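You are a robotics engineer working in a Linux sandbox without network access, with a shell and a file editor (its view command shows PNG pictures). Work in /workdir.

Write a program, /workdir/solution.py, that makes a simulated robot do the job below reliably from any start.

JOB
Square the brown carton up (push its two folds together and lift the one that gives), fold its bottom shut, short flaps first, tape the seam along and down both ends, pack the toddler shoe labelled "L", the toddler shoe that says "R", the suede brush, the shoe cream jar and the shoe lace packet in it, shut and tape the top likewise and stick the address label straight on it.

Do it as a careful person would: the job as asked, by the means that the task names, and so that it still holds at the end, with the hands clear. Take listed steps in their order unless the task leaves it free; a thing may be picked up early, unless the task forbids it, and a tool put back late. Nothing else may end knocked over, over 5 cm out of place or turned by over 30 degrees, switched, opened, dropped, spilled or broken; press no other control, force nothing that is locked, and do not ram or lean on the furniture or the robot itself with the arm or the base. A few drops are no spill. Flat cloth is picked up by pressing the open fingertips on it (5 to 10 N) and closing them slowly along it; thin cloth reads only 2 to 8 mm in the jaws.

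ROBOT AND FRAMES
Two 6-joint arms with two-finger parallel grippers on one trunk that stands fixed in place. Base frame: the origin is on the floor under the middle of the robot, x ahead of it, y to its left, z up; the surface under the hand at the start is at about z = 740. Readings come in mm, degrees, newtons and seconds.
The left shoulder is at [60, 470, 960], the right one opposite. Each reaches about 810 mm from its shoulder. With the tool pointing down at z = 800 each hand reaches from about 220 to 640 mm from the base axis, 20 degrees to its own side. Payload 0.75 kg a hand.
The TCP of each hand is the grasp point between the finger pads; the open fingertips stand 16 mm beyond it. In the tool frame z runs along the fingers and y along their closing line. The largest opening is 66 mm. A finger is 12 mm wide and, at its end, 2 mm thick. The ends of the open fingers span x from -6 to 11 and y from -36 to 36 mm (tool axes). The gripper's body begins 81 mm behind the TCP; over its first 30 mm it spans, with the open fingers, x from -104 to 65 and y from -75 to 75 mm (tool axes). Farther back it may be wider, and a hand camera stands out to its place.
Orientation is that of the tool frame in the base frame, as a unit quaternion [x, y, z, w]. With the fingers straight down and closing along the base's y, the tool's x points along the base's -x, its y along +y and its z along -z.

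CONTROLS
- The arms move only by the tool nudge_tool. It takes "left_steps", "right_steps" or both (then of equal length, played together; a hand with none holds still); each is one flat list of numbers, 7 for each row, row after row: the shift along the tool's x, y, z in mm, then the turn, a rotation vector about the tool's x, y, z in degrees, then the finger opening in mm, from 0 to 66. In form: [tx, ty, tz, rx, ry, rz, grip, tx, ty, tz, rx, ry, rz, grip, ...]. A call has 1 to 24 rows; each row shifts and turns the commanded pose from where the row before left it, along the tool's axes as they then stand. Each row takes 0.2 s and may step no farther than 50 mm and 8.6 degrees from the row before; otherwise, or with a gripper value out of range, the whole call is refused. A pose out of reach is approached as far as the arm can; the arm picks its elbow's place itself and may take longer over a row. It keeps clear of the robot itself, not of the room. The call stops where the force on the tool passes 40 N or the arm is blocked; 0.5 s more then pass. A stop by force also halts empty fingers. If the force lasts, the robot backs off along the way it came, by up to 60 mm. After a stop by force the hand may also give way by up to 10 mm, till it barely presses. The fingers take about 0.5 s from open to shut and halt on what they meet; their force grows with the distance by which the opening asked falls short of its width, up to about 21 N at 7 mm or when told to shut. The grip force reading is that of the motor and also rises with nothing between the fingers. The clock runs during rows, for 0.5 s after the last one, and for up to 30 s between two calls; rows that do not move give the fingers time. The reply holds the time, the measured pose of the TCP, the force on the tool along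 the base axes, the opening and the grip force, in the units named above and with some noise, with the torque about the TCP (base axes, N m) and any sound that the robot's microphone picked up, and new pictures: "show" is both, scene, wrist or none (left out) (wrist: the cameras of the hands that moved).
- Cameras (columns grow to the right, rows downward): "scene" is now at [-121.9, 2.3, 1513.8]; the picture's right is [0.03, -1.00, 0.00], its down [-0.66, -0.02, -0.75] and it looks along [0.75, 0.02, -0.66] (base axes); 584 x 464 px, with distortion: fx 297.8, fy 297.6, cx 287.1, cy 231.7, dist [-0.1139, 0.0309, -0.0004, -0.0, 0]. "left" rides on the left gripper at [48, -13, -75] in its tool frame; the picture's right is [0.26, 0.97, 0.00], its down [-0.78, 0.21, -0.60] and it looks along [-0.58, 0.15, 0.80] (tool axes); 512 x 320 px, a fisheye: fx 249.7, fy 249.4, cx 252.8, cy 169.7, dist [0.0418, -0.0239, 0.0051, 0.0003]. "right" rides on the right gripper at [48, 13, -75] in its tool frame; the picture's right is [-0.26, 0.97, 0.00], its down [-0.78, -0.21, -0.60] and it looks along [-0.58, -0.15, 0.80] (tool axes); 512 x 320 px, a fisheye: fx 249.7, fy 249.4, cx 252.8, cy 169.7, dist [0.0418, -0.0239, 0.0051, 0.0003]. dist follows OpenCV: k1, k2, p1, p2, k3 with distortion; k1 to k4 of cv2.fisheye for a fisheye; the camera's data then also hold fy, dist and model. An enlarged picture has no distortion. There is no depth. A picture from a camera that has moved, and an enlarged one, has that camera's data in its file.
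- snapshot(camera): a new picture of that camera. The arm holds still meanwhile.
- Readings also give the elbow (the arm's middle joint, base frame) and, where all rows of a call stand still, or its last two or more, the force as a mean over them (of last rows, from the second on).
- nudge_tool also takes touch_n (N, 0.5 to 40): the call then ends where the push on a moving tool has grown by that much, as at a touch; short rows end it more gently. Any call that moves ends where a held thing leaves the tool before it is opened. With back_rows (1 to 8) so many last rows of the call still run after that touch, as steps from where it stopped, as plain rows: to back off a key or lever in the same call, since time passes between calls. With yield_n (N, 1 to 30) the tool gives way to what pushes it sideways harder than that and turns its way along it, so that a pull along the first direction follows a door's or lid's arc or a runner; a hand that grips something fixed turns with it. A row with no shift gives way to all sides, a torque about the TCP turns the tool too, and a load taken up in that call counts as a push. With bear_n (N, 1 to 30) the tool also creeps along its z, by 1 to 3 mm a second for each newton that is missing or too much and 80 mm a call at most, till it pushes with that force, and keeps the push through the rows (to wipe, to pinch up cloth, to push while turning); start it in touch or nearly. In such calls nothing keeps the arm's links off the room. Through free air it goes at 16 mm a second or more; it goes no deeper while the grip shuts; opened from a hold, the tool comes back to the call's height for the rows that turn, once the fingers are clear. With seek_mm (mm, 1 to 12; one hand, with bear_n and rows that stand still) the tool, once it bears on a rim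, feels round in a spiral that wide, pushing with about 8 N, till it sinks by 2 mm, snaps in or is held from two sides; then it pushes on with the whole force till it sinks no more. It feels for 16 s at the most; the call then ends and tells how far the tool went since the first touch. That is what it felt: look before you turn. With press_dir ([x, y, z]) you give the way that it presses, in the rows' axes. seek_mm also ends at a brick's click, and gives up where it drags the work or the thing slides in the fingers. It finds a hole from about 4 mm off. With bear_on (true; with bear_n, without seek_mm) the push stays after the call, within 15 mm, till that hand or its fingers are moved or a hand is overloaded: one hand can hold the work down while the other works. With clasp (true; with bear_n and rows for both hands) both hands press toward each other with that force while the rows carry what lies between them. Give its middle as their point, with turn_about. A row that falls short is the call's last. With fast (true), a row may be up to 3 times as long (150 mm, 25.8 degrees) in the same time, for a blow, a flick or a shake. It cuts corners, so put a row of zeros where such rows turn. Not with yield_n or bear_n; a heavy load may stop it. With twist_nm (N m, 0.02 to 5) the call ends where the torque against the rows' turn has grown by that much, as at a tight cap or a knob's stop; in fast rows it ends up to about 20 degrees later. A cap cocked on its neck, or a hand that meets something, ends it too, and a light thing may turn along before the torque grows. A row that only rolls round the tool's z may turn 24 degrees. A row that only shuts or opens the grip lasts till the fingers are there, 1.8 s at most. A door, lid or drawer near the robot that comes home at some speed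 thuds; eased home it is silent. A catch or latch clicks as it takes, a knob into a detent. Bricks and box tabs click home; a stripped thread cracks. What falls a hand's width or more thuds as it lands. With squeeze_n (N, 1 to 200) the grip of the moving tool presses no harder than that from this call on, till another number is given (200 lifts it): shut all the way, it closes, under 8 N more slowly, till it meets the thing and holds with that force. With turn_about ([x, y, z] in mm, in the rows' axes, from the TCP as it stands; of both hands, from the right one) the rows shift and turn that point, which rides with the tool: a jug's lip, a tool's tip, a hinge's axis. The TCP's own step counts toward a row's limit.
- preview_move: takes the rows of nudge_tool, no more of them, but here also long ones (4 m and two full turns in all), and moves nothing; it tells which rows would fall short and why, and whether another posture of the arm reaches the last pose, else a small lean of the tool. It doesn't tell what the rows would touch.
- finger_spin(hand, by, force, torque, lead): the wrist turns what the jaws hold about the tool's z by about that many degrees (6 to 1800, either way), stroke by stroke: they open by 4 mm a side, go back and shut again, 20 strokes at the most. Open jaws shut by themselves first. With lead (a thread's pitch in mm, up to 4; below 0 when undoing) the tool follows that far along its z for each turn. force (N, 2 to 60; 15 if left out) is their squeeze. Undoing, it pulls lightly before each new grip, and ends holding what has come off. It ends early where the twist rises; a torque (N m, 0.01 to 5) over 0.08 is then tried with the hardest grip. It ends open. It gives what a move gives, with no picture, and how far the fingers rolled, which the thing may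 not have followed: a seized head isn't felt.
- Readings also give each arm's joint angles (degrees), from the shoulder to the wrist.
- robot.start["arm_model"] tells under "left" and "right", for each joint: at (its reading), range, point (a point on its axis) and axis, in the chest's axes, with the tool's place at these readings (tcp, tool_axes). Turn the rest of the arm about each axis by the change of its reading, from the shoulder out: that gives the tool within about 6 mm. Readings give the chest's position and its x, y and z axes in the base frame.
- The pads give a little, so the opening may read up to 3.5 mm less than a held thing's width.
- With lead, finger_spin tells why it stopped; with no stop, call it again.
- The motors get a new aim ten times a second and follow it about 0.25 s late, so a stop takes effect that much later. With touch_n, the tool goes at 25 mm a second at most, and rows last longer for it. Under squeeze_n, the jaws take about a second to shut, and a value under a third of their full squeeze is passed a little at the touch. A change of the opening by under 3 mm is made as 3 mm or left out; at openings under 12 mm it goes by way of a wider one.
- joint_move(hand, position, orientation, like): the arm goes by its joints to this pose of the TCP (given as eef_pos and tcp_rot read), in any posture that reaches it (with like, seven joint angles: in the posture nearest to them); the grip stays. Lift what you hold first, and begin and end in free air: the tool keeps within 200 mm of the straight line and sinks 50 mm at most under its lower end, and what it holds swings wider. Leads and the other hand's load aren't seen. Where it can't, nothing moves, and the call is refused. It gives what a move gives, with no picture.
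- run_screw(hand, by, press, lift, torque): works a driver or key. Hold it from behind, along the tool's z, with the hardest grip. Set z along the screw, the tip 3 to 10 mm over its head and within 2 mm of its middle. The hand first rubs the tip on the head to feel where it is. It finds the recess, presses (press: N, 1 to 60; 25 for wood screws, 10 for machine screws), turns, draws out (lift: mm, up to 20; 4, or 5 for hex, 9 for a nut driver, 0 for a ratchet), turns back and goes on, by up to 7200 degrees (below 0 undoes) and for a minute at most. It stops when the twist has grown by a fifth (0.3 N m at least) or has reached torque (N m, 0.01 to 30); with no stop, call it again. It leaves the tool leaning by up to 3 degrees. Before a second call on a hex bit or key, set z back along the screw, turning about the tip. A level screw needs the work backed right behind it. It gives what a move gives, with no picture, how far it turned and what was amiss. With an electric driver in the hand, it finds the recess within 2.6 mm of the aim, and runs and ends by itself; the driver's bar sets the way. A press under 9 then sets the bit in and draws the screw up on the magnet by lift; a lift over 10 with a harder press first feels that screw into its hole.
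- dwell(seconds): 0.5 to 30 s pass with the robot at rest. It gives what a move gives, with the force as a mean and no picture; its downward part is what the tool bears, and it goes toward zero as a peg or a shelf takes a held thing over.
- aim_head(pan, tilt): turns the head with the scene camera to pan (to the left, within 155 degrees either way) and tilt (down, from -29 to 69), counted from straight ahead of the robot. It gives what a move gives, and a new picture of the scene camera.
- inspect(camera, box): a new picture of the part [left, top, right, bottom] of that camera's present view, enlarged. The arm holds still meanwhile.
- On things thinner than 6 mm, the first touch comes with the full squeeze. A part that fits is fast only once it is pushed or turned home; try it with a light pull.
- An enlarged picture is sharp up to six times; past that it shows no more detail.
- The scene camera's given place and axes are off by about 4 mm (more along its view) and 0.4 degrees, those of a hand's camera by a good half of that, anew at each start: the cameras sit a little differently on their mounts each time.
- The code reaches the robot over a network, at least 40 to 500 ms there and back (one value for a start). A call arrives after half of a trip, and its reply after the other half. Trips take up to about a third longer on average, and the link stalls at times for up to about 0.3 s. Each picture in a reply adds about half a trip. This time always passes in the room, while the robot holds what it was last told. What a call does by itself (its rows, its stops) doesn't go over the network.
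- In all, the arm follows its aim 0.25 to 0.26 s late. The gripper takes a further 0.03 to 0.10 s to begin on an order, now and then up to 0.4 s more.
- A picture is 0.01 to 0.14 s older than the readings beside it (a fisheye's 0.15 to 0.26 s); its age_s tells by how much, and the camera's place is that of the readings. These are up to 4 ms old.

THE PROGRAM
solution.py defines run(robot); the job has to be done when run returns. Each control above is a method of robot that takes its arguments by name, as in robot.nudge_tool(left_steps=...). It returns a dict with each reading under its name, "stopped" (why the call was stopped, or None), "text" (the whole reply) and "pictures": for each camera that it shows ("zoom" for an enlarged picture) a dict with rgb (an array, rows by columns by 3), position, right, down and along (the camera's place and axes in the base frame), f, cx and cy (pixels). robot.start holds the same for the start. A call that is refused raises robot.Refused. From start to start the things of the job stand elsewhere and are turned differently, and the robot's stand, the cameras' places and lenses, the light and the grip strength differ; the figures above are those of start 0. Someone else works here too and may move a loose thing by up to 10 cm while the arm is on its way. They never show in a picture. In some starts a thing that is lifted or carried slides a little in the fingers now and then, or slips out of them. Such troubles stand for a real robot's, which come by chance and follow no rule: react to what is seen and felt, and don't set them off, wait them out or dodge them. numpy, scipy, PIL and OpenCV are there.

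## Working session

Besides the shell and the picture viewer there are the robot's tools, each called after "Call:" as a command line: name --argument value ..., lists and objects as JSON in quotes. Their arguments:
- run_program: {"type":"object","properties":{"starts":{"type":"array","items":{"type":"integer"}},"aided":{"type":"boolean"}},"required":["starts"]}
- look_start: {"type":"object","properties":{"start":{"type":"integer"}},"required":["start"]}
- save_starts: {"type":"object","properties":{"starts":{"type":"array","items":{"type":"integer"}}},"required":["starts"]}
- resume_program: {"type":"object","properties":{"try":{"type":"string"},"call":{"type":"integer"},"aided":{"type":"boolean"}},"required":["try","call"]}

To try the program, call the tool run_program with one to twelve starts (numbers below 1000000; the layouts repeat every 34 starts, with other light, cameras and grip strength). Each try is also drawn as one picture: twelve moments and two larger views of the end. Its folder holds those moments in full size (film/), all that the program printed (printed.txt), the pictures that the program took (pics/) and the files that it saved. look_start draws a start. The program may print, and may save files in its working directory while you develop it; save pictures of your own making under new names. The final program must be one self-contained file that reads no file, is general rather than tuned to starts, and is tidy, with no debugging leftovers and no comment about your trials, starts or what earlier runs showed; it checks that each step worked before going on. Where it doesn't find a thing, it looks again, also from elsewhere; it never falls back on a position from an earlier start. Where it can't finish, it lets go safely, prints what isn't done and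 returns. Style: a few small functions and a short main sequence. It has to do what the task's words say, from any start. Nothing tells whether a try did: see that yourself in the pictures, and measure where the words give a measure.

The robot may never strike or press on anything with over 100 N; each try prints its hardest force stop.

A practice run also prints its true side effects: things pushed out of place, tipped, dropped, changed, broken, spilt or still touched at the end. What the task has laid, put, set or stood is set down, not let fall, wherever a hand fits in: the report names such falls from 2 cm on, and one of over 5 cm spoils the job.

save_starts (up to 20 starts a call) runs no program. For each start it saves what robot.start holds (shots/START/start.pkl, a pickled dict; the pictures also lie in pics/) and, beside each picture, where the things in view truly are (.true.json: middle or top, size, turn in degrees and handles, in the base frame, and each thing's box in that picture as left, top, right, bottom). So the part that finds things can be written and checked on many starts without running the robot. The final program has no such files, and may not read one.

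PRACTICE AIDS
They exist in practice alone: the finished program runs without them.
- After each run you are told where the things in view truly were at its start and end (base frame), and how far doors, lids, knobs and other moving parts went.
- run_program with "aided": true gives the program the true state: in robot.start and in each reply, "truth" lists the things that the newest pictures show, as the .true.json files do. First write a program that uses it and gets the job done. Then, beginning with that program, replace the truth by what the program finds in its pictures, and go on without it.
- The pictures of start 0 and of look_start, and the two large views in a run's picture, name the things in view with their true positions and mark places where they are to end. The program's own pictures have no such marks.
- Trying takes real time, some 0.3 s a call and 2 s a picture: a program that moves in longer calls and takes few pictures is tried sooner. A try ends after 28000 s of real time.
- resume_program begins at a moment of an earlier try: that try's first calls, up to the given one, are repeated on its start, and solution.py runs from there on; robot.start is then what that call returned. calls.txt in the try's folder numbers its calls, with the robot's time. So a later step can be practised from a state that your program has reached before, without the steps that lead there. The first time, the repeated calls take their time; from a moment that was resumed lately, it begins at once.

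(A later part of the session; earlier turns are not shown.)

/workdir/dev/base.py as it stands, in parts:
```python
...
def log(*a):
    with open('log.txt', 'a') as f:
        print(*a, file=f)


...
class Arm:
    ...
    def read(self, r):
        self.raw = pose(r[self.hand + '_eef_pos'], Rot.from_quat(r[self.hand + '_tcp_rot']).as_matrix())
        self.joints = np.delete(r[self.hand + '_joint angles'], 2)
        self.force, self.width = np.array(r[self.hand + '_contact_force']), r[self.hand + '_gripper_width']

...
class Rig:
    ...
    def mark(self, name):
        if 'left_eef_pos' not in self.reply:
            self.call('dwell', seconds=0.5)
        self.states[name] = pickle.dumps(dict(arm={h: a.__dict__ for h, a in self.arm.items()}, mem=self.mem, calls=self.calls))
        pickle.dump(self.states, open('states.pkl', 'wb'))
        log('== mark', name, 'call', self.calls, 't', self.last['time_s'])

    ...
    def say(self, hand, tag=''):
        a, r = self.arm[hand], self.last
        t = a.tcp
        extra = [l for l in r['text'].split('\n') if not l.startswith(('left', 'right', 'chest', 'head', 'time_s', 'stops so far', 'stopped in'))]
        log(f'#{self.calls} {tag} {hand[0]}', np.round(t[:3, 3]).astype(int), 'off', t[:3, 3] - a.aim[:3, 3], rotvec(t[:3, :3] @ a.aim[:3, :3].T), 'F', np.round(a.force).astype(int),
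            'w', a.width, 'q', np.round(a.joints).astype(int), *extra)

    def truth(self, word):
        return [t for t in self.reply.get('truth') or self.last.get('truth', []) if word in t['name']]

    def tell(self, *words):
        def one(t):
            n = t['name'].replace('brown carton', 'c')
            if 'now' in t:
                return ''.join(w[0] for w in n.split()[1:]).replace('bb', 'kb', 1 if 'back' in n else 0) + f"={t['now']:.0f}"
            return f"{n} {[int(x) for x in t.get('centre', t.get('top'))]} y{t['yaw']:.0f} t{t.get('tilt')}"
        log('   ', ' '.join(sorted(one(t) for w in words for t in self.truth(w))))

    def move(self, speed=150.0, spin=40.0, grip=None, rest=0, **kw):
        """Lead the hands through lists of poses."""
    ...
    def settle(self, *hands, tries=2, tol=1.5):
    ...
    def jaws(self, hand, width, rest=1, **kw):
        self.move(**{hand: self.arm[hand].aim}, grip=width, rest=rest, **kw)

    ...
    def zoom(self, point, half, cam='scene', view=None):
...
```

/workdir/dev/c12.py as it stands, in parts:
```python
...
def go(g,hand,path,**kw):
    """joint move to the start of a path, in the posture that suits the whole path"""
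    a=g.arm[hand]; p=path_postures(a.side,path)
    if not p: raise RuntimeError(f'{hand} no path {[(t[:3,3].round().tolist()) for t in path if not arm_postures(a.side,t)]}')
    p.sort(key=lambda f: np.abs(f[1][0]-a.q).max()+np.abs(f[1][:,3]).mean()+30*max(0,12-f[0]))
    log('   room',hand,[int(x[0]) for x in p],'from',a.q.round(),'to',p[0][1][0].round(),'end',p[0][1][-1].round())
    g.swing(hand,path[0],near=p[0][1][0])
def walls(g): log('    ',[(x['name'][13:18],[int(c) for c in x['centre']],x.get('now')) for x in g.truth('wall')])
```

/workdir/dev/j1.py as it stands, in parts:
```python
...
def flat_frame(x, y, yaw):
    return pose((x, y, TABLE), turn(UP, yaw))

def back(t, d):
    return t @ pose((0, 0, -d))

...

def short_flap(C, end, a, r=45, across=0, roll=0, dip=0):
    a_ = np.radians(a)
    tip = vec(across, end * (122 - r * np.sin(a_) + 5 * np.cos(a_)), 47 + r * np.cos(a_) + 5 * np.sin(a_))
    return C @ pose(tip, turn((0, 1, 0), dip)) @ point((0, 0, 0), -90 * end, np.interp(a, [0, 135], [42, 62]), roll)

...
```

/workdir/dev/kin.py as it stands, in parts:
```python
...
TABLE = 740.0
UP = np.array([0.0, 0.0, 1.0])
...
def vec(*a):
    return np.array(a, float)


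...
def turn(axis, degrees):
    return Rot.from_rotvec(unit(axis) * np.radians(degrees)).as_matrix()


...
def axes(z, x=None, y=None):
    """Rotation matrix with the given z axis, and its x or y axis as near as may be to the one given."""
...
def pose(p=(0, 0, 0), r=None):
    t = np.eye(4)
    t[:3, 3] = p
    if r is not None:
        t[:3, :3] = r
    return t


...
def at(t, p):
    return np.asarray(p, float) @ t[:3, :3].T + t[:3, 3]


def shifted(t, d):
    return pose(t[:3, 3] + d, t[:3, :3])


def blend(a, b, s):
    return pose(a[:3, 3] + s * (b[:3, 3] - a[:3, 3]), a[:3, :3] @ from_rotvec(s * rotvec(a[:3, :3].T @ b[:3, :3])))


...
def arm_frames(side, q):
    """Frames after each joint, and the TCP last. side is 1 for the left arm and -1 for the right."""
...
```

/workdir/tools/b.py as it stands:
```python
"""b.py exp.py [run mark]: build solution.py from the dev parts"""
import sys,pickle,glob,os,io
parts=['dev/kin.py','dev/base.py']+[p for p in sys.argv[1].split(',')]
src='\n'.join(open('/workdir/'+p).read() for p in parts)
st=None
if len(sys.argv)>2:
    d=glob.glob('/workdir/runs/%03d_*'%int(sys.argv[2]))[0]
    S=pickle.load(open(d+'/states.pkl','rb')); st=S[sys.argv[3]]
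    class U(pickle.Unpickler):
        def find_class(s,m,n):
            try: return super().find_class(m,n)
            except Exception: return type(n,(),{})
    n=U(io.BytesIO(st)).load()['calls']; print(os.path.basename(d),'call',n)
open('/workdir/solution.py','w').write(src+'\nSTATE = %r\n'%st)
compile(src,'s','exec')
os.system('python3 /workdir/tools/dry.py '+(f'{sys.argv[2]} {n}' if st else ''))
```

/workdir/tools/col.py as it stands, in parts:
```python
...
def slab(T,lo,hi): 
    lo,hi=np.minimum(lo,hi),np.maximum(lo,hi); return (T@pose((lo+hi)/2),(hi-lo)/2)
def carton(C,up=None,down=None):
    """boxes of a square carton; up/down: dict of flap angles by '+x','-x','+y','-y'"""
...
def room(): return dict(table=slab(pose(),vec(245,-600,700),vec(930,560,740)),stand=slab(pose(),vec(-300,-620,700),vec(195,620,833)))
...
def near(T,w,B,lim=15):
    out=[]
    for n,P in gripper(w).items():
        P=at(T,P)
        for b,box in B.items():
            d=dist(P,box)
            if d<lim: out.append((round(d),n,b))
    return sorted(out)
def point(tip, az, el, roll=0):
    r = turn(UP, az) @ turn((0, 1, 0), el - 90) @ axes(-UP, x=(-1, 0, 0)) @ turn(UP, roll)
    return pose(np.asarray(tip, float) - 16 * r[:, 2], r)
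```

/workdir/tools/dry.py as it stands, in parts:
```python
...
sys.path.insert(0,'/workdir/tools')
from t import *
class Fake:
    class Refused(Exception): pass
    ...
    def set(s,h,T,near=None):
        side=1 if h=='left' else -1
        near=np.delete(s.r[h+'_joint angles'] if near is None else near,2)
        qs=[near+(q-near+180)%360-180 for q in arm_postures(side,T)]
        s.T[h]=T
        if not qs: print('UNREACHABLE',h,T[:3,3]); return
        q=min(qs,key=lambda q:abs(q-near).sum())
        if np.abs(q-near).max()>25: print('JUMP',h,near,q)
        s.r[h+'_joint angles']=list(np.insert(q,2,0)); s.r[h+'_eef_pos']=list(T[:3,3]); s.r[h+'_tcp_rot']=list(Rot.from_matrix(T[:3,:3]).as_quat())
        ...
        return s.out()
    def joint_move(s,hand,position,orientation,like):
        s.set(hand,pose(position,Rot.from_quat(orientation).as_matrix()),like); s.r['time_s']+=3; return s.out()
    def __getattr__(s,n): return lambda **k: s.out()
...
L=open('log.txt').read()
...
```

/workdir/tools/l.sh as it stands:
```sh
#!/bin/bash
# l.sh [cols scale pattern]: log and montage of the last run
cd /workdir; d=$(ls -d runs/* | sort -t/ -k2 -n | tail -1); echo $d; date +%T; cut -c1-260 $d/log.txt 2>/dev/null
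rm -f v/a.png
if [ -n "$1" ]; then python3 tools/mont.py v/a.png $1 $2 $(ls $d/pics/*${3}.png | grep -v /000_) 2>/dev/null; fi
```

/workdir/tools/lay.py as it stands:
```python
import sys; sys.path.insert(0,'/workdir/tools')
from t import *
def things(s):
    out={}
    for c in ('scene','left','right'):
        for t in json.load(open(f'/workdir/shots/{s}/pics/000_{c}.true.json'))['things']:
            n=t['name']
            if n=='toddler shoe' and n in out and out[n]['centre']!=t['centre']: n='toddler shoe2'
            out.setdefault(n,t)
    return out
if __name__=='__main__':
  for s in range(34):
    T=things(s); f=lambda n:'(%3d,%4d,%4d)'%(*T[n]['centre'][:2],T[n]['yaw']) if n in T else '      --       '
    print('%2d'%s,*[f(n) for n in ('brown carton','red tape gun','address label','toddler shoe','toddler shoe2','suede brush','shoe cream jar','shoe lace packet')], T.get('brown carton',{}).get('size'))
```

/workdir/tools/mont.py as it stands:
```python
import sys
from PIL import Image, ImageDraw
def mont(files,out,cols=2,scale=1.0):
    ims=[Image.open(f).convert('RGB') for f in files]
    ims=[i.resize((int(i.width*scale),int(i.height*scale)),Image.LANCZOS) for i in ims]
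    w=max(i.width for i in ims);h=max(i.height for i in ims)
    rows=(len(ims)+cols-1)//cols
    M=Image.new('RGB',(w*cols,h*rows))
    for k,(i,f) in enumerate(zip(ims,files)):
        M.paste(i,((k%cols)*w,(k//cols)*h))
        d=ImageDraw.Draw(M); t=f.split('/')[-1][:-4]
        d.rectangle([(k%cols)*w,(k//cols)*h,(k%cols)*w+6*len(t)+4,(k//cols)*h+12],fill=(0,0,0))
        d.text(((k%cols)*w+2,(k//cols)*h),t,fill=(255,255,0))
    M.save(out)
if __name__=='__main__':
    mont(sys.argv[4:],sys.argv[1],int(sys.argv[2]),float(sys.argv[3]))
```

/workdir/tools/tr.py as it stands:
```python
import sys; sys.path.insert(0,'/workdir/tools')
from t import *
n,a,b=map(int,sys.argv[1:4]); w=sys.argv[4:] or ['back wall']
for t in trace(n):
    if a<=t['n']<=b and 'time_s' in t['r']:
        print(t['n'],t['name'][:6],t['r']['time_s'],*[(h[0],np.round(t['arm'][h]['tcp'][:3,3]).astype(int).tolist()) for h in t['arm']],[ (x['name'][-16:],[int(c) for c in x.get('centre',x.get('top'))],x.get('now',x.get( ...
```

```bash
cd /workdir
python3 - <<'E'
s=open('/workdir/dev/j1.py').read()
a=s.index('def short_flap')
s=s[:a]
open('/workdir/dev/j1.py','w').write(s)
E
cat > dev/j2.py <<'E'
def flap_tip(C, wall, a, r, along=0, off=6):
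    """wall: azimuth of the wall's outward normal in C"""
    d, h = (120, 47) if wall % 180 else (85, 50.5)
    s, c = np.sin(np.radians(a)), np.cos(np.radians(a))
    return C @ pose(r=turn(UP, wall)) @ pose((d - r * s + off * c, along, h + r * c + off * s))

def lock(g, C, F):
    def P(a):
        return pose(flap_tip(C, 270, a, 52, 5)[:3, 3], F[:3, :3]) @ point((0, 0, 0), np.interp(a, [0, 95], [70, 50]), 24)
    arc = [P(a) for a in range(-15, 96, 11)]
    away = C[:3, 1] * -50
    g.move(right=shifted(g.R.aim, away)); go(g, 'right', [shifted(arc[0], away + UP * 30)] + arc)
    g.move(right=arc[0]); g.settle('right'); g.say('right')
    g.move(right=arc, speed=70, rest=2, show='both'); g.say('right'); g.tell('carton')
    g.move(right=[P(60), P(10), shifted(P(0), away * 2 + UP * 100)], rest=2); g.tell('carton')

def standing(x, y, yaw, lift=0):
    return pose((x, y, TABLE + 137 + lift), turn(UP, yaw))

PINCH = pose((86.75, -20, 95), turn((1, 0, 0), -25)) @ pose((0, 0, 16), axes(-UP, x=(0, 1, 0)))

def stand_up(g, C, S):
    def K(s, lift):
        k = pose(C[:3, 3] + (S[:3, 3] - C[:3, 3]) * s, blend(C, S, s)[:3, :3])
        low = min(at(k, (x, 0, z))[2] for x in (-88.5, 88.5) for z in (-137, 0))
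        return shifted(k, UP * (TABLE + lift - low))
    way = [K(s, min(200 * s, 20)) @ PINCH for s in np.linspace(0.1, 1, 10)]
    T = C @ PINCH
    g.move(left=[shifted(g.L.aim, UP * 60), shifted(g.L.aim, UP * 80 + C[:3, 1] * 120 + C[:3, 2] * 80)], grip=0)
    go(g, 'left', [shifted(back(T, 70), C[:3, 1] * 60 + UP * 50), back(T, 70), T] + way)
    g.move(left=back(T, 65), grip=40, rest=1); g.settle('left'); walls(g)
    g.move(left=T, rest=1); g.settle('left'); g.say('left')
    g.jaws('left', 0, rest=2); g.say('left'); g.tell('carton')
    g.mark('pinch')
    g.move(left=way, speed=100, rest=1); g.say('left'); g.tell('carton'); walls(g)
    g.move(left=S @ PINCH, speed=40, rest=2); g.say('left'); g.tell('carton'); walls(g)

def carry(g, A, B):
    g.move(left=[shifted(blend(A, B, s), UP * 20) @ PINCH for s in np.linspace(0, 1, 7)], speed=100, rest=1)
    g.move(left=B @ PINCH, speed=40, rest=2); g.say('left'); g.tell('carton'); walls(g)

def fold_short(g, C, wall, hand='right', last=135):
    def P(a):
        return pose(flap_tip(C, wall, a, 42, 0, 8)[:3, 3], C[:3, :3]) @ point((0, 0, 0), wall + 180, np.interp(a, [0, 135], [48, 63]))
    arc = [P(a) for a in np.linspace(-15, last, 13)]
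    go(g, hand, [back(arc[0], 80)] + arc)
    g.move(**{hand: arc[0]}, grip=0); g.settle(hand)
    g.move(**{hand: arc}, speed=70, rest=2, show='both'); g.say(hand); g.tell('carton')
    g.move(**{hand: [P(100), back(P(100), 140)]}, rest=2, show='both'); g.tell('carton')

def main(g):
    F = flat_frame(447, 102, -1)
    C = F @ pose((0, 0, 88.5), axes((-1, 0, 0), x=UP))
    lock(g, C, F)
    g.mark('locked')
    A, B, W = standing(400, 20, 10), standing(390, 0, 98), standing(395, 10, 62)
    stand_up(g, C, A)
    g.mark('stood')
    fold_short(g, A, 270)
    g.zoom(A[:3, 3], 200)
    carry(g, A, B)
    fold_short(g, B, 90)
    g.zoom(A[:3, 3], 200)
    g.move(right=shifted(g.R.aim, vec(50, -250, 50)))
    carry(g, B, W)
    g.zoom(A[:3, 3], 200)
E
V=1 python3 tools/b.py dev/c12.py,dev/j1.py,dev/j2.py 28 held | grep -v '^ *$'
```

```text
dry ok
   room right [32, -24] from [ 45.  17. 106.  12.  17.  37.] to [ 43.  21. 133. -36. -43.  17.] end [ 60.  38. 105.  20. -30. -13.]
#24  r [344 -49 840] off [-0.   0.1 -0.2] [-0. -0.  0.] F [-5 -8  0] w 0.0 q [ 48  30 124 -26 -41  12] 
#25  r [387  26 839] off [-0.3  1.8 -0.7] [-0.  -0.1  0.1] F [-5 -8  0] w 0.0 q [ 59  38 105  21 -29 -14] 
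    btf=0 bw=89 c [448, 103, 742] y-91 t0 c inside [403, 104, 828] y-91 tNone fbf=1 ftf=0 kbf=0 lbf=0 ltf=0 lw=91
    btf=0 bw=89 c [448, 103, 742] y-91 t0 c inside [403, 104, 828] y-91 tNone fbf=1 ftf=0 kbf=0 lbf=0 ltf=0 lw=91
== mark locked call 26 t 48.5
   room left [16, -44] from [ 31. -12. 120.  16.  46. -37.] to [  80.    8.  152. -124.   79.   74.] end [ 41.  46.  32.  15.  82. -38.]
     [('back ', [448, 107, 915], 88.6), ('left ', [450, 227, 829], 91.4)]
#32  l [337  91 915] off [ 0.1 -0.  -0.2] [0. 0. 0.] F [ 4 -6 12] w 40.0 q [  73   29  130 -133   72   75] 
#33  l [337  91 915] off [ 0.1 -0.  -0.2] [0. 0. 0.] F [ 4 -6 12] w 0.0 q [  73   29  130 -133   72   75] 
    btf=0 bw=89 c [448, 103, 742] y-91 t0 c inside [403, 104, 828] y-91 tNone fbf=1 ftf=0 kbf=0 lbf=0 ltf=0 lw=91
== mark pinch call 33 t 58.89999999999999
#34  l [ 489   22 1008] off [1.4 0.3 1.3] [-0.2 -0.1  0.2] F [ 4 -6 12] w 0.0 q [ 43  45  35  13  78 -36] 
    btf=0 bw=89 c [448, 103, 742] y-91 t0 c inside [403, 104, 828] y-91 tNone fbf=1 ftf=0 kbf=0 lbf=0 ltf=0 lw=91
     [('back ', [448, 107, 915], 88.6), ('left ', [450, 227, 829], 91.4)]
#35  l [ 488   24 1006] off [ 0.3  1.5 19.6] [-1.4 -1.5  0.1] F [ 4 -6 12] w 0.0 q [ 43  41  42  13  73 -38] 
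    btf=0 bw=89 c [448, 103, 742] y-91 t0 c inside [403, 104, 828] y-91 tNone fbf=1 ftf=0 kbf=0 lbf=0 ltf=0 lw=91
     [('back ', [448, 107, 915], 88.6), ('left ', [450, 227, 829], 91.4)]
== mark stood call 35 t 65.29999999999998
   room right [40, 22] from [ 36.   4. 137. -52. -36.  33.] to [ 22.  15.  86.  43.  75. -88.] end [ 40.  30.  79.  27.  60. -72.]
#39  r [415 -70 911] off [-0.8  0.  -3.3] [-0.2  0.2 -0.2] F [-5 -8  0] w 0.0 q [ 39  30  79  29  61 -73] 
    btf=0 bw=89 c [448, 103, 742] y-91 t0 c inside [403, 104, 828] y-91 tNone fbf=1 ftf=0 kbf=0 lbf=0 ltf=0 lw=91
    btf=0 bw=89 c [448, 103, 742] y-91 t0 c inside [403, 104, 828] y-91 tNone fbf=1 ftf=0 kbf=0 lbf=0 ltf=0 lw=91
#43  l [390  87 981] off [-0.9 -0.8 -5. ] [ 0.3  0.2 -0.2] F [ 4 -6 12] w 0.0 q [ 60  22  78 -26  69  74] 
    btf=0 bw=89 c [448, 103, 742] y-91 t0 c inside [403, 104, 828] y-91 tNone fbf=1 ftf=0 kbf=0 lbf=0 ltf=0 lw=91
     [('back ', [448, 107, 915], 88.6), ('left ', [450, 227, 829], 91.4)]
   room right [43, 23] from [ 30.  18.  71.  31.  81. -72.] to [ 90.  13.  87. -43.  77.  92.] end [ 71.  27.  84. -28.  59.  76.]
#47  r [299 -14 911] off [ 0.2 -0.9 -3.6] [-0.3  0.2  0.2] F [-5 -8  0] w 0.0 q [ 70  27  85 -26  60  74] 
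    btf=0 bw=89 c [448, 103, 742] y-91 t0 c inside [403, 104, 828] y-91 tNone fbf=1 ftf=0 kbf=0 lbf=0 ltf=0 lw=91
    btf=0 bw=89 c [448, 103, 742] y-91 t0 c inside [403, 104, 828] y-91 tNone fbf=1 ftf=0 kbf=0 lbf=0 ltf=0 lw=91
#52  l [448  81 981] off [ 0.7  0.8 -5. ] [0.2 0.2 0.2] F [ 4 -6 12] w 0.0 q [ 50  23  77 -13  55  26] 
    btf=0 bw=89 c [448, 103, 742] y-91 t0 c inside [403, 104, 828] y-91 tNone fbf=1 ftf=0 kbf=0 lbf=0 ltf=0 lw=91
     [('back ', [448, 107, 915], 88.6), ('left ', [450, 227, 829], 91.4)]
== mark end call 53 t 98.39999999999996
028_start12 call 20
```

```bash
cd /workdir; python3 - <<'E'
s=open('tools/dry.py').read()
s=s.replace("from t import *","from t import *\nimport col")
s=s.replace("""    def joint_move(s,hand,position,orientation,like):
""","""    world={}
    def joint_move(s,hand,position,orientation,like):
        side=1 if hand=='left' else -1
        a,b=np.delete(s.r[hand+'_joint angles'],2),np.delete(like,2); worst={}
        B=dict(col.room(),**(col.carton(*s.world['carton']) if 'carton' in s.world else {}))
        o='left' if side<0 else 'right'
        B['other']=col.slab(s.T[o],vec(-105,-75,-225),vec(65,75,-60))
        for u in np.linspace(0,1,15):
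            T=arm_frames(side,a+u*(b-a))[-1]
            for d,n,k in col.near(T,s.r[hand+'_gripper_width'],B,30):
                if d<worst.get(k[:4],(99,))[0]: worst[k[:4]]=(d,n,round(u,1))
        if worst: print('SWEEP',hand,np.round(position),worst)
""")
s=s.replace("if np.abs(q-near).max()>25: print('JUMP',h,near,q)","if np.abs(q-near).max()>20: print('JUMP',h,near,q)")
open('tools/dry.py','w').write(s)
s=open('dev/c12.py').read()
s+='''
def note(g,*a):
    if isinstance(getattr(type(g.robot),'world',None),dict): g.robot.world['carton']=a
'''
open('dev/c12.py','w').write(s)
s=open('dev/j2.py').read()
s=s.replace("    lock(g, C, F)\n","    note(g, C); lock(g, C, F)\n").replace("    fold_short(g, A, 270)","    note(g, A); fold_short(g, A, 270)").replace("    fold_short(g, B, 90)","    note(g, B); fold_short(g, B, 90)").replace("standing(400, 20, 10)","standing(380, 20, 12)")
open('dev/j2.py','w').write(s)
E
python3 tools/b.py dev/c12.py,dev/j1.py,dev/j2.py 28 held | cut -c1-300
```

```text
SWEEP left [261. 172. 959.] {'up+x': (27, 'finger', np.float64(0.9))}
SWEEP right [ 422. -182. 1048.] {'up-y': (23, 'finger', np.float64(0.0)), 'wall': (30, 'finger', np.float64(0.0))}
SWEEP right [ 194.  -37. 1042.] {'up-x': (1, 'finger', np.float64(0.4)), 'othe': (-18, 'd405', np.float64(0.7)), 'up+y': (1, 'finger', np.float64(0.6))}
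dry ok
room right [32, -24] from [ 45.  17. 106.  12.  17.  37.] to [ 43.  21. 133. -36. -43.  17.] end [ 60.  38. 105.  20. -30. -13.] room left [26, -41] from [ 31. -12. 120.  16.  46. -37.] to [  80.    8.  152. -124.   79.   74.] end [ 43.  39.  46.  15.  75. -36.] room right [42, 22] from [ 36.   4. 1
028_start12 call 20
```

```bash
cd /workdir; python3 - <<'E'
s=open('dev/j2.py').read()
s=s.replace("    carry(g, A, B)\n","    go(g, 'right', [point((220, -200, 1030), 70, 90)]); carry(g, A, B)\n").replace("g.move(right=shifted(g.R.aim, vec(50, -250, 50)))","go(g, 'right', [point((200, -220, 1030), 70, 90)])")
open('dev/j2.py','w').write(s)
E
python3 tools/b.py dev/c12.py,dev/j1.py,dev/j2.py 28 held | cut -c1-200
```

```text
SWEEP left [261. 172. 959.] {'up+x': (27, 'finger', np.float64(0.9))}
SWEEP right [ 422. -182. 1048.] {'up-y': (23, 'finger', np.float64(0.0)), 'wall': (30, 'finger', np.float64(0.0))}
SWEEP right [ 194.  -37. 1042.] {'othe': (8, 'd405', np.float64(0.8))}
SWEEP right [ 197. -222. 1051.] {'othe': (16, 'd405', np.float64(0.1))}
dry ok
room right [32, -24] from [ 45.  17. 106.  12.  17.  37.] to [ 43.  21. 133. -36. -43.  17.] end [ 60.  38. 105.  20. -30. -13.] room left [26, -41] from [ 31. -12. 120.  16.  46. -37.] to [  80.    8
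028_start12 call 20
```

Call:
resume_program --try "028_start12" --call 20 --aided true

```text
start 12: the program ran to its end; ended at 114 s after 38 calls; force stops 0; side effects: none; picture: runs/029_start12/film.png
truly, at the start (base frame, mm): brown carton middle [441.0, 100.0, 742.0], turned -90.0 degrees; toddler shoe middle [371.0, 385.0, 762.0], turned 0.0 degrees; brown carton inside top [396.0, 100.0, 828.0], turned -90.0 degrees; toddler shoe middle [669.0, 396.0, 762.0], turned -71.0 degrees; suede brush middle [504.0, 267.0, 754.0], turned -34.0 degrees; shoe cream jar middle [558.0, 453.0, 759.0], turned -73.0 degrees; shoe lace packet middle [606.0, 263.0, 751.0], turned -88.0 degrees; address label middle [511.0, -450.0, 815.0], turned -90.0 degrees; brown carton back bottom flap middle [347.0, -70.0, 752.0], turned to 0.0 degrees (shut 90.0, open 0.0); brown carton back wall middle [441.0, -70.0, 752.0], turned to 178.0 degrees (shut 90.0, open 0.0); brown carton front bottom flap middle [347.0, 100.0, 742.0], turned to 0.0 degrees (shut 90.0, open 0.0); brown carton back top flap middle [535.0, -70.0, 752.0], turned to 0.0 degrees (shut 90.0, open 0.0); brown carton left bottom flap middle [351.0, 135.0, 749.0], turned to 0.0 degrees (shut 90.0, open 0.0); brown carton left wall middle [441.0, 135.0, 749.0], turned to 2.0 degrees (shut 90.0, open 0.0); red tape gun middle [455.0, -298.0, 769.0], turned 5.0 degrees; brown carton front top flap middle [535.0, 100.0, 742.0], turned to 0.0 degrees (shut 90.0, open 0.0)
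truly, at the end (base frame, mm): brown carton middle [473.0, 196.0, 742.0], turned -113.0 degrees; toddler shoe middle [371.0, 386.0, 762.0], turned 1.0 degrees; brown carton inside top [432.0, 214.0, 828.0], turned -113.0 degrees; toddler shoe middle [669.0, 396.0, 762.0], turned -71.0 degrees; suede brush middle [531.0, 320.0, 754.0], turned -23.0 degrees; shoe cream jar middle [558.0, 453.0, 759.0], turned -73.0 degrees; shoe lace packet middle [631.0, 307.0, 751.0], turned -81.0 degrees; address label middle [511.0, -450.0, 815.0], turned -90.0 degrees; brown carton back wall middle [418.0, 70.0, 845.0], turned to 144.1 degrees (shut 90.0, open 0.0); brown carton back top flap middle [504.0, 33.0, 845.0], turned to 0.0 degrees (shut 90.0, open 0.0); brown carton back bottom flap middle [332.0, 107.0, 845.0], turned to 0.0 degrees (shut 90.0, open 0.0); brown carton right wall middle [397.0, 22.0, 792.0], turned to 35.9 degrees (shut 90.0, open 0.0); brown carton right top flap middle [480.0, -14.0, 792.0], turned to -0.0 degrees (shut 90.0, open 0.0); brown carton right bottom flap middle [315.0, 58.0, 792.0], turned to 0.4 degrees (shut 90.0, open 0.0); brown carton left wall middle [493.0, 244.0, 795.0], turned to 35.9 degrees (shut 90.0, open 0.0); brown carton left top flap middle [576.0, 208.0, 795.0], turned to 0.1 degrees (shut 90.0, open 0.0)
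truly, parts that move: brown carton back bottom flap turns from 90 (shut) to 0 (open) degrees: 0 at the start, 0 to 0 on the way, 0 at the end; brown carton back wall turns from 90 (shut) to 0 (open) degrees: 178 at the start, 88.2 to 178 on the way, 144.1 at the end; brown carton front bottom flap turns from 90 (shut) to 0 (open) degrees: 0 at the start, 0 to 1 on the way, 0.9 at the end; brown carton back top flap turns from 90 (shut) to 0 (open) degrees: 0 at the start, 0 to 0 on the way, 0 at the end; brown carton left bottom flap turns from 90 (shut) to 0 (open) degrees: 0 at the start, 0 to 0.1 on the way, 0.1 at the end; brown carton left wall turns from 90 (shut) to 0 (open) degrees: 2 at the start, 2 to 91.8 on the way, 35.9 at the end; brown carton front top flap turns from 90 (shut) to 0 (open) degrees: 0 at the start, 0 to 0.1 on the way, 0.1 at the end; brown carton left top flap turns from 90 (shut) to 0 (open) degrees: 0 at the start, 0 to 0.1 on the way, 0.1 at the end
```

```bash
cd /workdir; tools/l.sh 3 0.6 zoom
```

```text
runs/029_start12
22:21:47
   room right [32, -24] from [ 45.  17. 106.  12.  17.  37.] to [ 43.  21. 133. -36. -43.  17.] end [ 60.  38. 105.  20. -30. -13.]
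#25  r [343 -48 836] off [-0.4  0.8 -4.5] [-0.3  0.2 -0. ] F [ 0 -2  0] w 0.0 q [ 48  30 124 -26 -41  12]
#26  r [385  21 832] off [-3.1 -3.1 -8.3] [-0.9  0.6  0.2] F [-5 -8  2] w 0.0 q [ 58  38 105  21 -29 -13]
    btf=0 bw=124 c [473, 196, 742] y-113 t0 c inside [432, 214, 828] y-113 tNone kbf=0 lbf=0 lw=56 rbf=0 rtf=-0 rw=56
    btf=0 bw=144 c [473, 196, 742] y-113 t0 c inside [432, 214, 828] y-113 tNone kbf=0 lbf=0 lw=36 rbf=0 rtf=-0 rw=36
== mark locked call 27 t 50.6
   room left [26, -41] from [ 31. -12. 120.  16.  46. -37.] to [  80.    8.  152. -124.   79.   74.] end [ 43.  39.  46.  15.  75. -36.]
     [('back ', [418, 70, 845], 144.1), ('right', [397, 22, 792], 35.9)]
#33  l [338  91 914] off [ 0.8  0.6 -0.9] [ 0.5  0.3 -0.2] F [-2  6  3] w 40.0 q [  73   28  130 -133   72   75]
#34  l [338  91 913] off [ 0.9  0.2 -2.6] [ 0.6  0.3 -0.2] F [-1  4  5] w 0.0 q [  73   29  130 -133   72   75]
    btf=0 bw=144 c [473, 196, 742] y-113 t0 c inside [432, 214, 828] y-113 tNone fbf=1 kbf=0 lbf=0 rbf=0 rtf=-0 rw=36
== mark pinch call 34 t 63.5
#35  l [ 468   31 1001] off [-0.1  6.  -5.2] [ 0.5  0.3 -0.1] F [-10  10  -4] w 0.0 q [ 44  37  50  12  71 -35]
    btf=0 bw=144 c [473, 196, 742] y-113 t0 c inside [432, 214, 828] y-113 tNone kbf=0 ltf=0 rbf=0 rtf=-0 rw=36
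     [('back ', [418, 70, 845], 144.1), ('right', [397, 22, 792], 35.9)]
#36  l [468  32 980] off [ 0.1  7.3 -6.8] [ 1.   0.7 -0. ] F [ 6 -5  2] w 0.0 q [ 44  37  54  12  68 -36]
    btf=0 bw=144 c [473, 196, 742] y-113 t0 c inside [432, 214, 828] y-113 tNone kbf=0 ltf=0 rbf=0 rtf=-0 rw=36
     [('back ', [418, 70, 845], 144.1), ('right', [397, 22, 792], 35.9)]
== mark stood call 36 t 70.4
   room right [42, 22] from [ 36.   4. 137. -52. -36.  33.] to [ 22.  13.  87.  43.  75. -90.] end [ 41.  28.  83.  28.  59. -73.]
#41  r [399 -71 911] off [-0.4 -1.  -3.2] [-0.4  0.4 -0.3] F [2 1 3] w 0.0 q [ 40  28  82  30  60 -74]
    btf=0 bw=144 c [473, 196, 742] y-113 t0 c inside [432, 214, 828] y-113 tNone kbf=0 ltf=0 rbf=0 rtf=-0 rw=36
    btf=0 bw=144 c [473, 196, 742] y-113 t0 c inside [432, 214, 828] y-113 tNone kbf=0 ltf=0 lw=36 rbf=0 rtf=-0 rw=36
   room right [39, -5] from [ 31.  17.  73.  32.  81. -74.] to [ 59.  -9. 102.   0.  86. -11.] end [ 59.  -9. 102.   0.  86. -11.]
#46  l [390  93 983] off [-1.5  5.2 -3.9] [0.6 0.7 0.1] F [ 0 -1  4] w 0.0 q [ 59  22  79 -26  69  74]
    btf=0 bw=144 c [473, 196, 742] y-113 t0 c inside [432, 214, 828] y-113 tNone kbf=0 lbf=0 lw=36 rbf=0 rtf=-0 rw=36
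     [('back ', [418, 70, 845], 144.1), ('right', [397, 22, 792], 35.9), ('left ', [493, 244, 795], 35.9)]
   room right [43, 23] from [ 58.  -9. 102.   2.  87. -12.] to [ 90.  13.  87. -43.  77.  92.] end [ 71.  27.  84. -28.  59.  76.]
#51  r [300 -14 908] off [ 1.2 -1.6 -6.1] [-0.3  0.2 -0. ] F [0 2 3] w 0.0 q [ 70  27  85 -26  59  75]
    btf=0 bw=144 c [473, 196, 742] y-113 t0 c inside [432, 214, 828] y-113 tNone kbf=0 lbf=0 lw=36 rbf=0 rtf=-0 rw=36
    btf=0 bw=144 c [473, 196, 742] y-113 t0 c inside [432, 214, 828] y-113 tNone kbf=0 lbf=0 lw=36 rbf=0 rtf=-0 rw=36
   room right [39, -5] from [ 79.  16.  75. -27.  81.  74.] to [ 61. -14. 107.   0.  86.  -9.] end [ 61. -14. 107.   0.  86.  -9.]
#56  l [447  85 982] off [-0.9  4.9 -4.3] [ 0.6  0.8 -0.3] F [ 0 -1  3] w 0.0 q [ 49  22  77 -12  55  25]
    btf=0 bw=144 c [473, 196, 742] y-113 t0 c inside [432, 214, 828] y-113 tNone kbf=0 ltf=0 lw=36 rbf=0 rtf=-0 rw=36
     [('back ', [418, 70, 845], 144.1), ('right', [397, 22, 792], 35.9), ('left ', [493, 244, 795], 35.9)]
== mark end call 58 t 113.5
```

View /workdir/v/a.png

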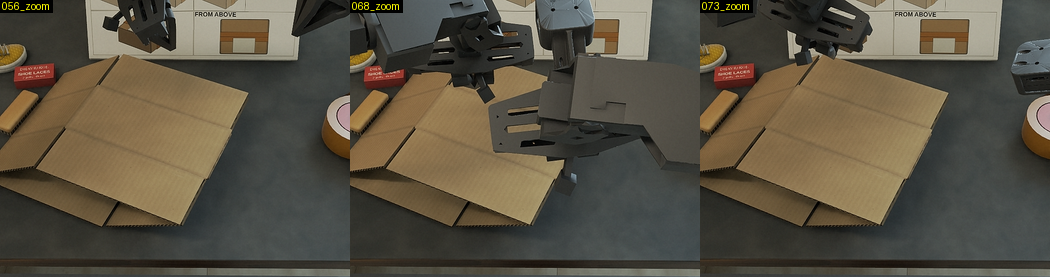

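```bash
cd /workdir; python3 tools/tr.py 29 20 27 'back wall' 'front bottom' 'right bottom'; ls runs/029_start12/pics runs/029_start12/film | grep png | tr '\n' ' '; grep -n "" runs/029_start12/calls.txt | sed -n 19,28p | cut -c1-150; cut -c1-200 runs/016_start12/log.txt
```

```text
21 nudge_ 38.2 ('l', [438, 124, 935]) ('r', [416, -81, 907]) [('carton back wall', [448, 108, 915], 88.5), ('ront bottom flap', [354, 105, 742], 1.0)]
22 joint_ 40.3 ('l', [438, 124, 935]) ('r', [344, -99, 876]) [('carton back wall', [448, 108, 915], 88.4), ('ront bottom flap', [354, 105, 742], 1.0)]
23 nudge_ 41.5 ('l', [438, 125, 935]) ('r', [339, -53, 832]) [('carton back wall', [448, 108, 915], 88.3), ('ront bottom flap', [354, 105, 742], 1.0)]
24 nudge_ 42.8 ('l', [438, 125, 935]) ('r', [343, -49, 834]) [('carton back wall', [448, 108, 915], 88.2), ('ront bottom flap', [354, 105, 742], 1.0)]
25 nudge_ 44.1 ('l', [438, 125, 935]) ('r', [343, -48, 836]) [('carton back wall', [448, 109, 915], 88.2), ('ront bottom flap', [354, 105, 742], 1.0)]
26 nudge_ 47.5 ('l', [440, 129, 931]) ('r', [385, 21, 832]) [('carton back wall', [435, 109, 887], 123.7), ('ight bottom flap', [323, 77, 813], 0.4)]
27 nudge_ 50.6 ('l', [439, 130, 929]) ('r', [337, -138, 930]) [('carton back wall', [418, 70, 845], 144.1), ('ight bottom flap', [315, 58, 792], 0.4)]
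00_0s.png 01_12s.png 02_25s.png 03_37s.png 04_47s.png 05_58s.png 06_63s.png 07_75s.png 08_84s.png 09_96s.png 10_105s.png 11_114s.png 034_right.png 034_scene.png 054_right.png 054_scene.png 055_right.png 055_scene.png 056_zoom.png 066_right.png 066_scene.png 067_right.png 067_scene.png 068_zoom.png 073_zoom.png 19:19 34.5 s nudge_tool
20:20 37.0 s nudge_tool
21:21 38.2 s nudge_tool
22:22 40.3 s joint_move
23:23 41.5 s nudge_tool
24:24 42.8 s nudge_tool
25:25 44.1 s nudge_tool
26:26 47.5 s nudge_tool
27:27 50.6 s nudge_tool
28:28 52.8 s nudge_tool
#24  r [342 -62 834] off [-0.7  0.3 -4.9] [-0.4  0.6  0. ] F [-2 -3 -2] w 0.0 q [ 45  35 127 -26 -57   8]
#25  r [367  31 833] off [-10.4   1.9  -5.8] [-0.8  0.3  1. ] F [-13 -14   7] w 0.3 q [ 72  47  94  72 -54 -40]
    btf=0 bw=94 c [455, 111, 742] y-94 t0 fbf=1 kbf=-5 lbf=0 lw=86 rbf=69 rtf=-0 rw=86
#27  r [334 -50 831] off [-3.  -0.8 -8.1] [-0.7  0.5 -0.1] F [ 3  5 -7] w 0.0 q [ 48  35 126 -22 -56   7]
    btf=0 bw=94 c [455, 111, 742] y-94 t0 fbf=1 kbf=-6 lbf=0 lw=86 rbf=68 rtf=-0 rw=86
#28  r [404  25 831] off [-16.    8.4  -8.2] [-0.9  0.4  2.1] F [-12  -6   4] w 0.0 q [ 71  55  76  90 -62 -53]
    btf=0 bw=92 c [459, 110, 742] y-82 t0 fbf=1 kbf=-1 lbf=0 lw=88 rbf=89 rtf=-0 rw=88
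== mark over call 28 t 56.4
#29  r [333 -21 829] off [-1.5 -2.1 -9.9] [-0.9  0.9 -0. ] F [ 2  5 -7] w 0.0 q [ 57  36 122   1 -52   0]
    btf=0 bw=92 c [459, 109, 742] y-82 t0 fbf=1 kbf=-1 lbf=0 lw=88 rbf=89 rtf=-0 rw=88
    btf=0 bw=93 c [455, 109, 742] y-82 t0 fbf=1 kbf=-1 lbf=0 lw=87 rbf=60 rtf=-0 rw=87
== mark end call 33 t 65.2
```

```bash
cd /workdir; cat > dev/x1.py <<'E'
def fine(g):
    log('    ',' '.join(f"{''.join(w[0] for w in t['name'].split()[2:])}{'K' if 'back' in t['name'] else ''}={t['now']}" if 'now' in t else f"{t.get('centre')} y{t['yaw']} t{t.get('tilt')}" for t in sorted(g.truth('carton'),key=lambda t:t['name']) if 'inside' not in t['name']))
def main(g):
    F = flat_frame(447, 102, -1)
    C = F @ pose((0, 0, 88.5), axes((-1, 0, 0), x=UP))
    def P(a):
        return pose(flap_tip(C, 270, a, 60, 5)[:3, 3], F[:3, :3]) @ point((0, 0, 0), np.interp(a, [0, 95], [70, 50]), 24)
    arc = [P(a) for a in range(-15, 96, 11)]
    away = C[:3, 1] * -50
    g.move(right=shifted(g.R.aim, away)); go(g, 'right', [shifted(arc[0], away + UP * 30)] + arc)
    g.move(right=arc[0], show='both'); g.settle('right'); g.say('right'); fine(g)
    g.zoom(vec(345,-20,760),40)
    for a in (0,8,16,24,32,45):
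        g.move(right=P(a), speed=30, rest=1, show='both'); g.say('right',a); fine(g)
        if a in (16,32): g.zoom(vec(345,-10,760),40)
E
python3 tools/b.py dev/c12.py,dev/j1.py,dev/j2.py,dev/x1.py 28 held | cut -c1-200
```

```text
dry ok
room right [31, -26] from [ 45.  17. 106.  12.  17.  37.] to [ 43.  20. 134. -35. -44.  16.] end [ 60.  39. 103.  21. -29. -14.]
028_start12 call 20
```

Call:
resume_program --try "028_start12" --call 20 --aided true

```text
start 12: the program ran to its end; ended at 55 s after 14 calls; force stops 0; side effects: pc carton back is still touched; pc carton right bottom is still touched; picture: runs/030_start12/film.png
truly, at the start (base frame, mm): brown carton middle [441.0, 100.0, 742.0], turned -90.0 degrees; toddler shoe middle [371.0, 385.0, 762.0], turned 0.0 degrees; brown carton inside top [396.0, 100.0, 828.0], turned -90.0 degrees; toddler shoe middle [669.0, 396.0, 762.0], turned -71.0 degrees; suede brush middle [504.0, 267.0, 754.0], turned -34.0 degrees; shoe cream jar middle [558.0, 453.0, 759.0], turned -73.0 degrees; shoe lace packet middle [606.0, 263.0, 751.0], turned -88.0 degrees; address label middle [511.0, -450.0, 815.0], turned -90.0 degrees; brown carton back bottom flap middle [347.0, -70.0, 752.0], turned to 0.0 degrees (shut 90.0, open 0.0); brown carton back wall middle [441.0, -70.0, 752.0], turned to 178.0 degrees (shut 90.0, open 0.0); brown carton front bottom flap middle [347.0, 100.0, 742.0], turned to 0.0 degrees (shut 90.0, open 0.0); brown carton back top flap middle [535.0, -70.0, 752.0], turned to 0.0 degrees (shut 90.0, open 0.0); brown carton left bottom flap middle [351.0, 135.0, 749.0], turned to 0.0 degrees (shut 90.0, open 0.0); brown carton left wall middle [441.0, 135.0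, 749.0], turned to 2.0 degrees (shut 90.0, open 0.0); red tape gun middle [455.0, -298.0, 769.0], turned 5.0 degrees; brown carton front top flap middle [535.0, 100.0, 742.0], turned to 0.0 degrees (shut 90.0, open 0.0)
truly, at the end (base frame, mm): brown carton middle [450.0, 105.0, 742.0], turned -92.0 degrees; toddler shoe middle [371.0, 385.0, 762.0], turned 0.0 degrees; toddler shoe middle [669.0, 396.0, 762.0], turned -71.0 degrees; shoe cream jar middle [558.0, 453.0, 759.0], turned -73.0 degrees; address label middle [511.0, -450.0, 815.0], turned -90.0 degrees; brown carton right bottom flap middle [363.0, 12.0, 828.0], turned to 31.6 degrees (shut 90.0, open 0.0); brown carton back wall middle [450.0, 112.0, 915.0], turned to 87.5 degrees (shut 90.0, open 0.0); brown carton back bottom flap middle [356.0, 115.0, 915.0], turned to 0.0 degrees (shut 90.0, open 0.0); brown carton back top flap middle [544.0, 109.0, 915.0], turned to 0.0 degrees (shut 90.0, open 0.0); brown carton right wall middle [446.0, -13.0, 829.0], turned to 92.5 degrees (shut 90.0, open 0.0); brown carton front bottom flap middle [356.0, 108.0, 742.0], turned to 0.9 degrees (shut 90.0, open 0.0); brown carton left wall middle [454.0, 230.0, 828.0], turned to 92.5 degrees (shut 90.0, open 0.0); brown carton left bottom flap middle [364.0, 233.0, 828.0], turned to 0.0 degrees (shut 90.0, open 0.0); brown carton left top flap middle [544.0, 227.0, 828.0], turned to 0.0 degrees (shut 90.0, open 0.0); brown carton right top flap middle [536.0, -17.0, 828.0], turned to -0.0 degrees (shut 90.0, open 0.0); red tape gun middle [455.0, -298.0, 769.0], turned 5.0 degrees
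truly, parts that move: brown carton back bottom flap turns from 90 (shut) to 0 (open) degrees: 0 at the start, 0 to 0 on the way, 0 at the end; brown carton back wall turns from 90 (shut) to 0 (open) degrees: 178 at the start, 87.5 to 178 on the way, 87.5 at the end; brown carton front bottom flap turns from 90 (shut) to 0 (open) degrees: 0 at the start, 0 to 1 on the way, 0.9 at the end; brown carton back top flap turns from 90 (shut) to 0 (open) degrees: 0 at the start, 0 to 0 on the way, 0 at the end; brown carton left bottom flap turns from 90 (shut) to 0 (open) degrees: 0 at the start, 0 to 0 on the way, 0 at the end; brown carton left wall turns from 90 (shut) to 0 (open) degrees: 2 at the start, 2 to 92.5 on the way, 92.5 at the end; brown carton front top flap turns from 90 (shut) to 0 (open) degrees: 0 at the start, 0 to 0 on the way, 0 at the end; brown carton right wall turns from 90 (shut) to 0 (open) degrees: 91.4 at the start, 91.4 to 92.5 on the way, 92.5 at the end
```

```bash
cd /workdir; tools/l.sh 3 0.7 zoom
```

```text
runs/030_start12
22:24:07
   room right [31, -26] from [ 45.  17. 106.  12.  17.  37.] to [ 43.  20. 134. -35. -44.  16.] end [ 60.  39. 103.  21. -29. -14.]
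#25  r [336 -51 835] off [-0.3  0.4 -5.5] [-0.6  0.3  0.1] F [-1 -1  0] w 0.0 q [ 48  30 125 -25 -41  11]
     [448.0, 103.0, 742.0] y-91.0 t0 bbfK=0.0 btfK=0.0 bwK=88.2 fbf=1.0 lbf=0.0 ltf=0.0 lw=91.8 rbf=-0.0 rw=91.8
#27 0 r [334 -36 842] off [ 1.4 -0.4  2.2] [ 0.4 -0.2 -0.1] F [-3 -5  4] w 0.0 q [ 50  30 123 -23 -40  11]
     [448.0, 103.0, 742.0] y-91.0 t0 bbfK=0.0 btfK=0.0 bwK=88.1 fbf=1.0 lbf=0.0 ltf=0.0 lw=91.9 rbf=-0.0 rw=91.9
#28 8 r [334 -28 840] off [ 2.  -1.   0.4] [ 0.1 -0.   0. ] F [-4 -7  3] w 0.0 q [ 52  30 122 -19 -39   9]
     [448.0, 103.0, 742.0] y-91.0 t0 bbfK=0.0 btfK=0.0 bwK=88.1 fbf=1.0 lbf=0.0 ltf=0.0 lw=91.9 rbf=1.6 rw=91.9
#29 16 r [334 -21 837] off [ 1.4 -2.4 -3.1] [-0.4  0.4 -0.3] F [-4 -9  3] w 0.0 q [ 54  31 121 -14 -37   7]
     [448.0, 103.0, 742.0] y-91.0 t0 bbfK=0.0 btfK=0.0 bwK=88.0 fbf=0.9 lbf=0.0 ltf=0.0 lw=92.0 rbf=8.0 rw=92.0
#31 24 r [336 -14 833] off [ 1.3 -3.6 -6.6] [-0.8  0.6 -0.2] F [ -4 -11   4] w 0.0 q [ 55  32 119 -10 -36   6]
     [449.0, 104.0, 742.0] y-92.0 t0 bbfK=0.0 btfK=0.0 bwK=87.7 fbf=0.9 lbf=0.0 ltf=0.0 lw=92.3 rbf=13.2 rtf=-0.0 rw=92.3
#32 32 r [337  -6 833] off [-0.3 -3.9 -6.8] [-1.   0.8 -0.1] F [ -5 -11   3] w 0.0 q [ 56  33 118  -6 -34   4]
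     [450.0, 104.0, 742.0] y-92.0 t0 bbfK=0.0 btfK=0.0 bwK=87.6 fbf=0.9 lbf=0.0 ltf=0.0 lw=92.4 rbf=19.1 rtf=-0.0 rw=92.4
#34 45 r [341   6 832] off [-3.7 -3.5 -8.2] [-1.4  0.7  0.1] F [ -6 -12   3] w 0.0 q [ 58  34 115   1 -32   0]
     [450.0, 105.0, 742.0] y-92.0 t0 bbfK=0.0 btfK=0.0 bwK=87.5 fbf=0.9 lbf=0.0 ltf=0.0 lw=92.5 rbf=31.4 rtf=-0.0 rw=92.5
== mark end call 34 t 55.1
```

View /workdir/v/a.png

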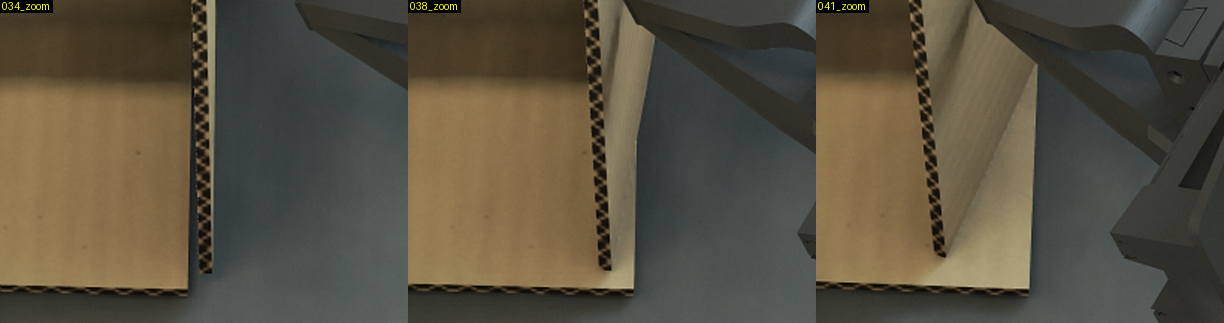

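```bash
cd /workdir
python3 - <<'E'
s=open('dev/j2.py').read()
s=s.replace("flap_tip(C, 270, a, 52, 5)","flap_tip(C, 270, a, np.interp(a, [30, 95], [66, 56]), 5)")
s=s.replace("    g.move(right=shifted(g.R.aim, away)); go","    g.move(right=shifted(g.R.aim, away), left=shifted(g.L.aim, -UP * 7 - C[:3, 1] * 4), rest=1); g.say('left'); go")
s=s.replace("g.move(right=arc, speed=70, rest=2, show='both'); g.say('right'); g.tell('carton')\n    g.move(right=[P(60)","g.move(right=arc, speed=40, rest=2, show='both'); g.say('right'); g.tell('carton')\n    g.move(right=[P(60)")
s=s.replace("g.move(left=S @ PINCH, speed","g.move(left=shifted(S, -8 * UP) @ PINCH, speed").replace("g.move(left=B @ PINCH, speed","g.move(left=shifted(B, -8 * UP) @ PINCH, speed")
s=s.replace("flap_tip(C, wall, a, 42, 0, 8)","flap_tip(C, wall, a, np.interp(a, [40, 135], [64, 44]), 0, 7)").replace("g.move(**{hand: arc}, speed=70","g.move(**{hand: arc}, speed=45")
open('dev/j2.py','w').write(s)
E
python3 tools/b.py dev/c12.py,dev/j1.py,dev/j2.py 28 held | cut -c1-200
```

```text
SWEEP left [261. 172. 959.] {'up+x': (25, 'finger', np.float64(0.9))}
SWEEP right [ 422. -187. 1069.] {'up-y': (20, 'finger', np.float64(0.0)), 'wall': (26, 'finger', np.float64(0.0)), 'up-x': (27, 'finger', np.float64(0.0))}
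SWEEP right [ 189.  -38. 1063.] {'othe': (19, 'd405', np.float64(0.7))}
SWEEP right [ 197. -222. 1051.] {'othe': (12, 'finger', np.float64(0.0))}
dry ok
room right [31, -25] from [ 45.  17. 106.  12.  17.  37.] to [ 44.  19. 136. -34. -44.  15.] end [ 60.  38. 104.  21. -29. -14.] room left [26, -41] from [ 31. -11. 120.  16.  45. -37.] to [  80.    8
028_start12 call 20
```

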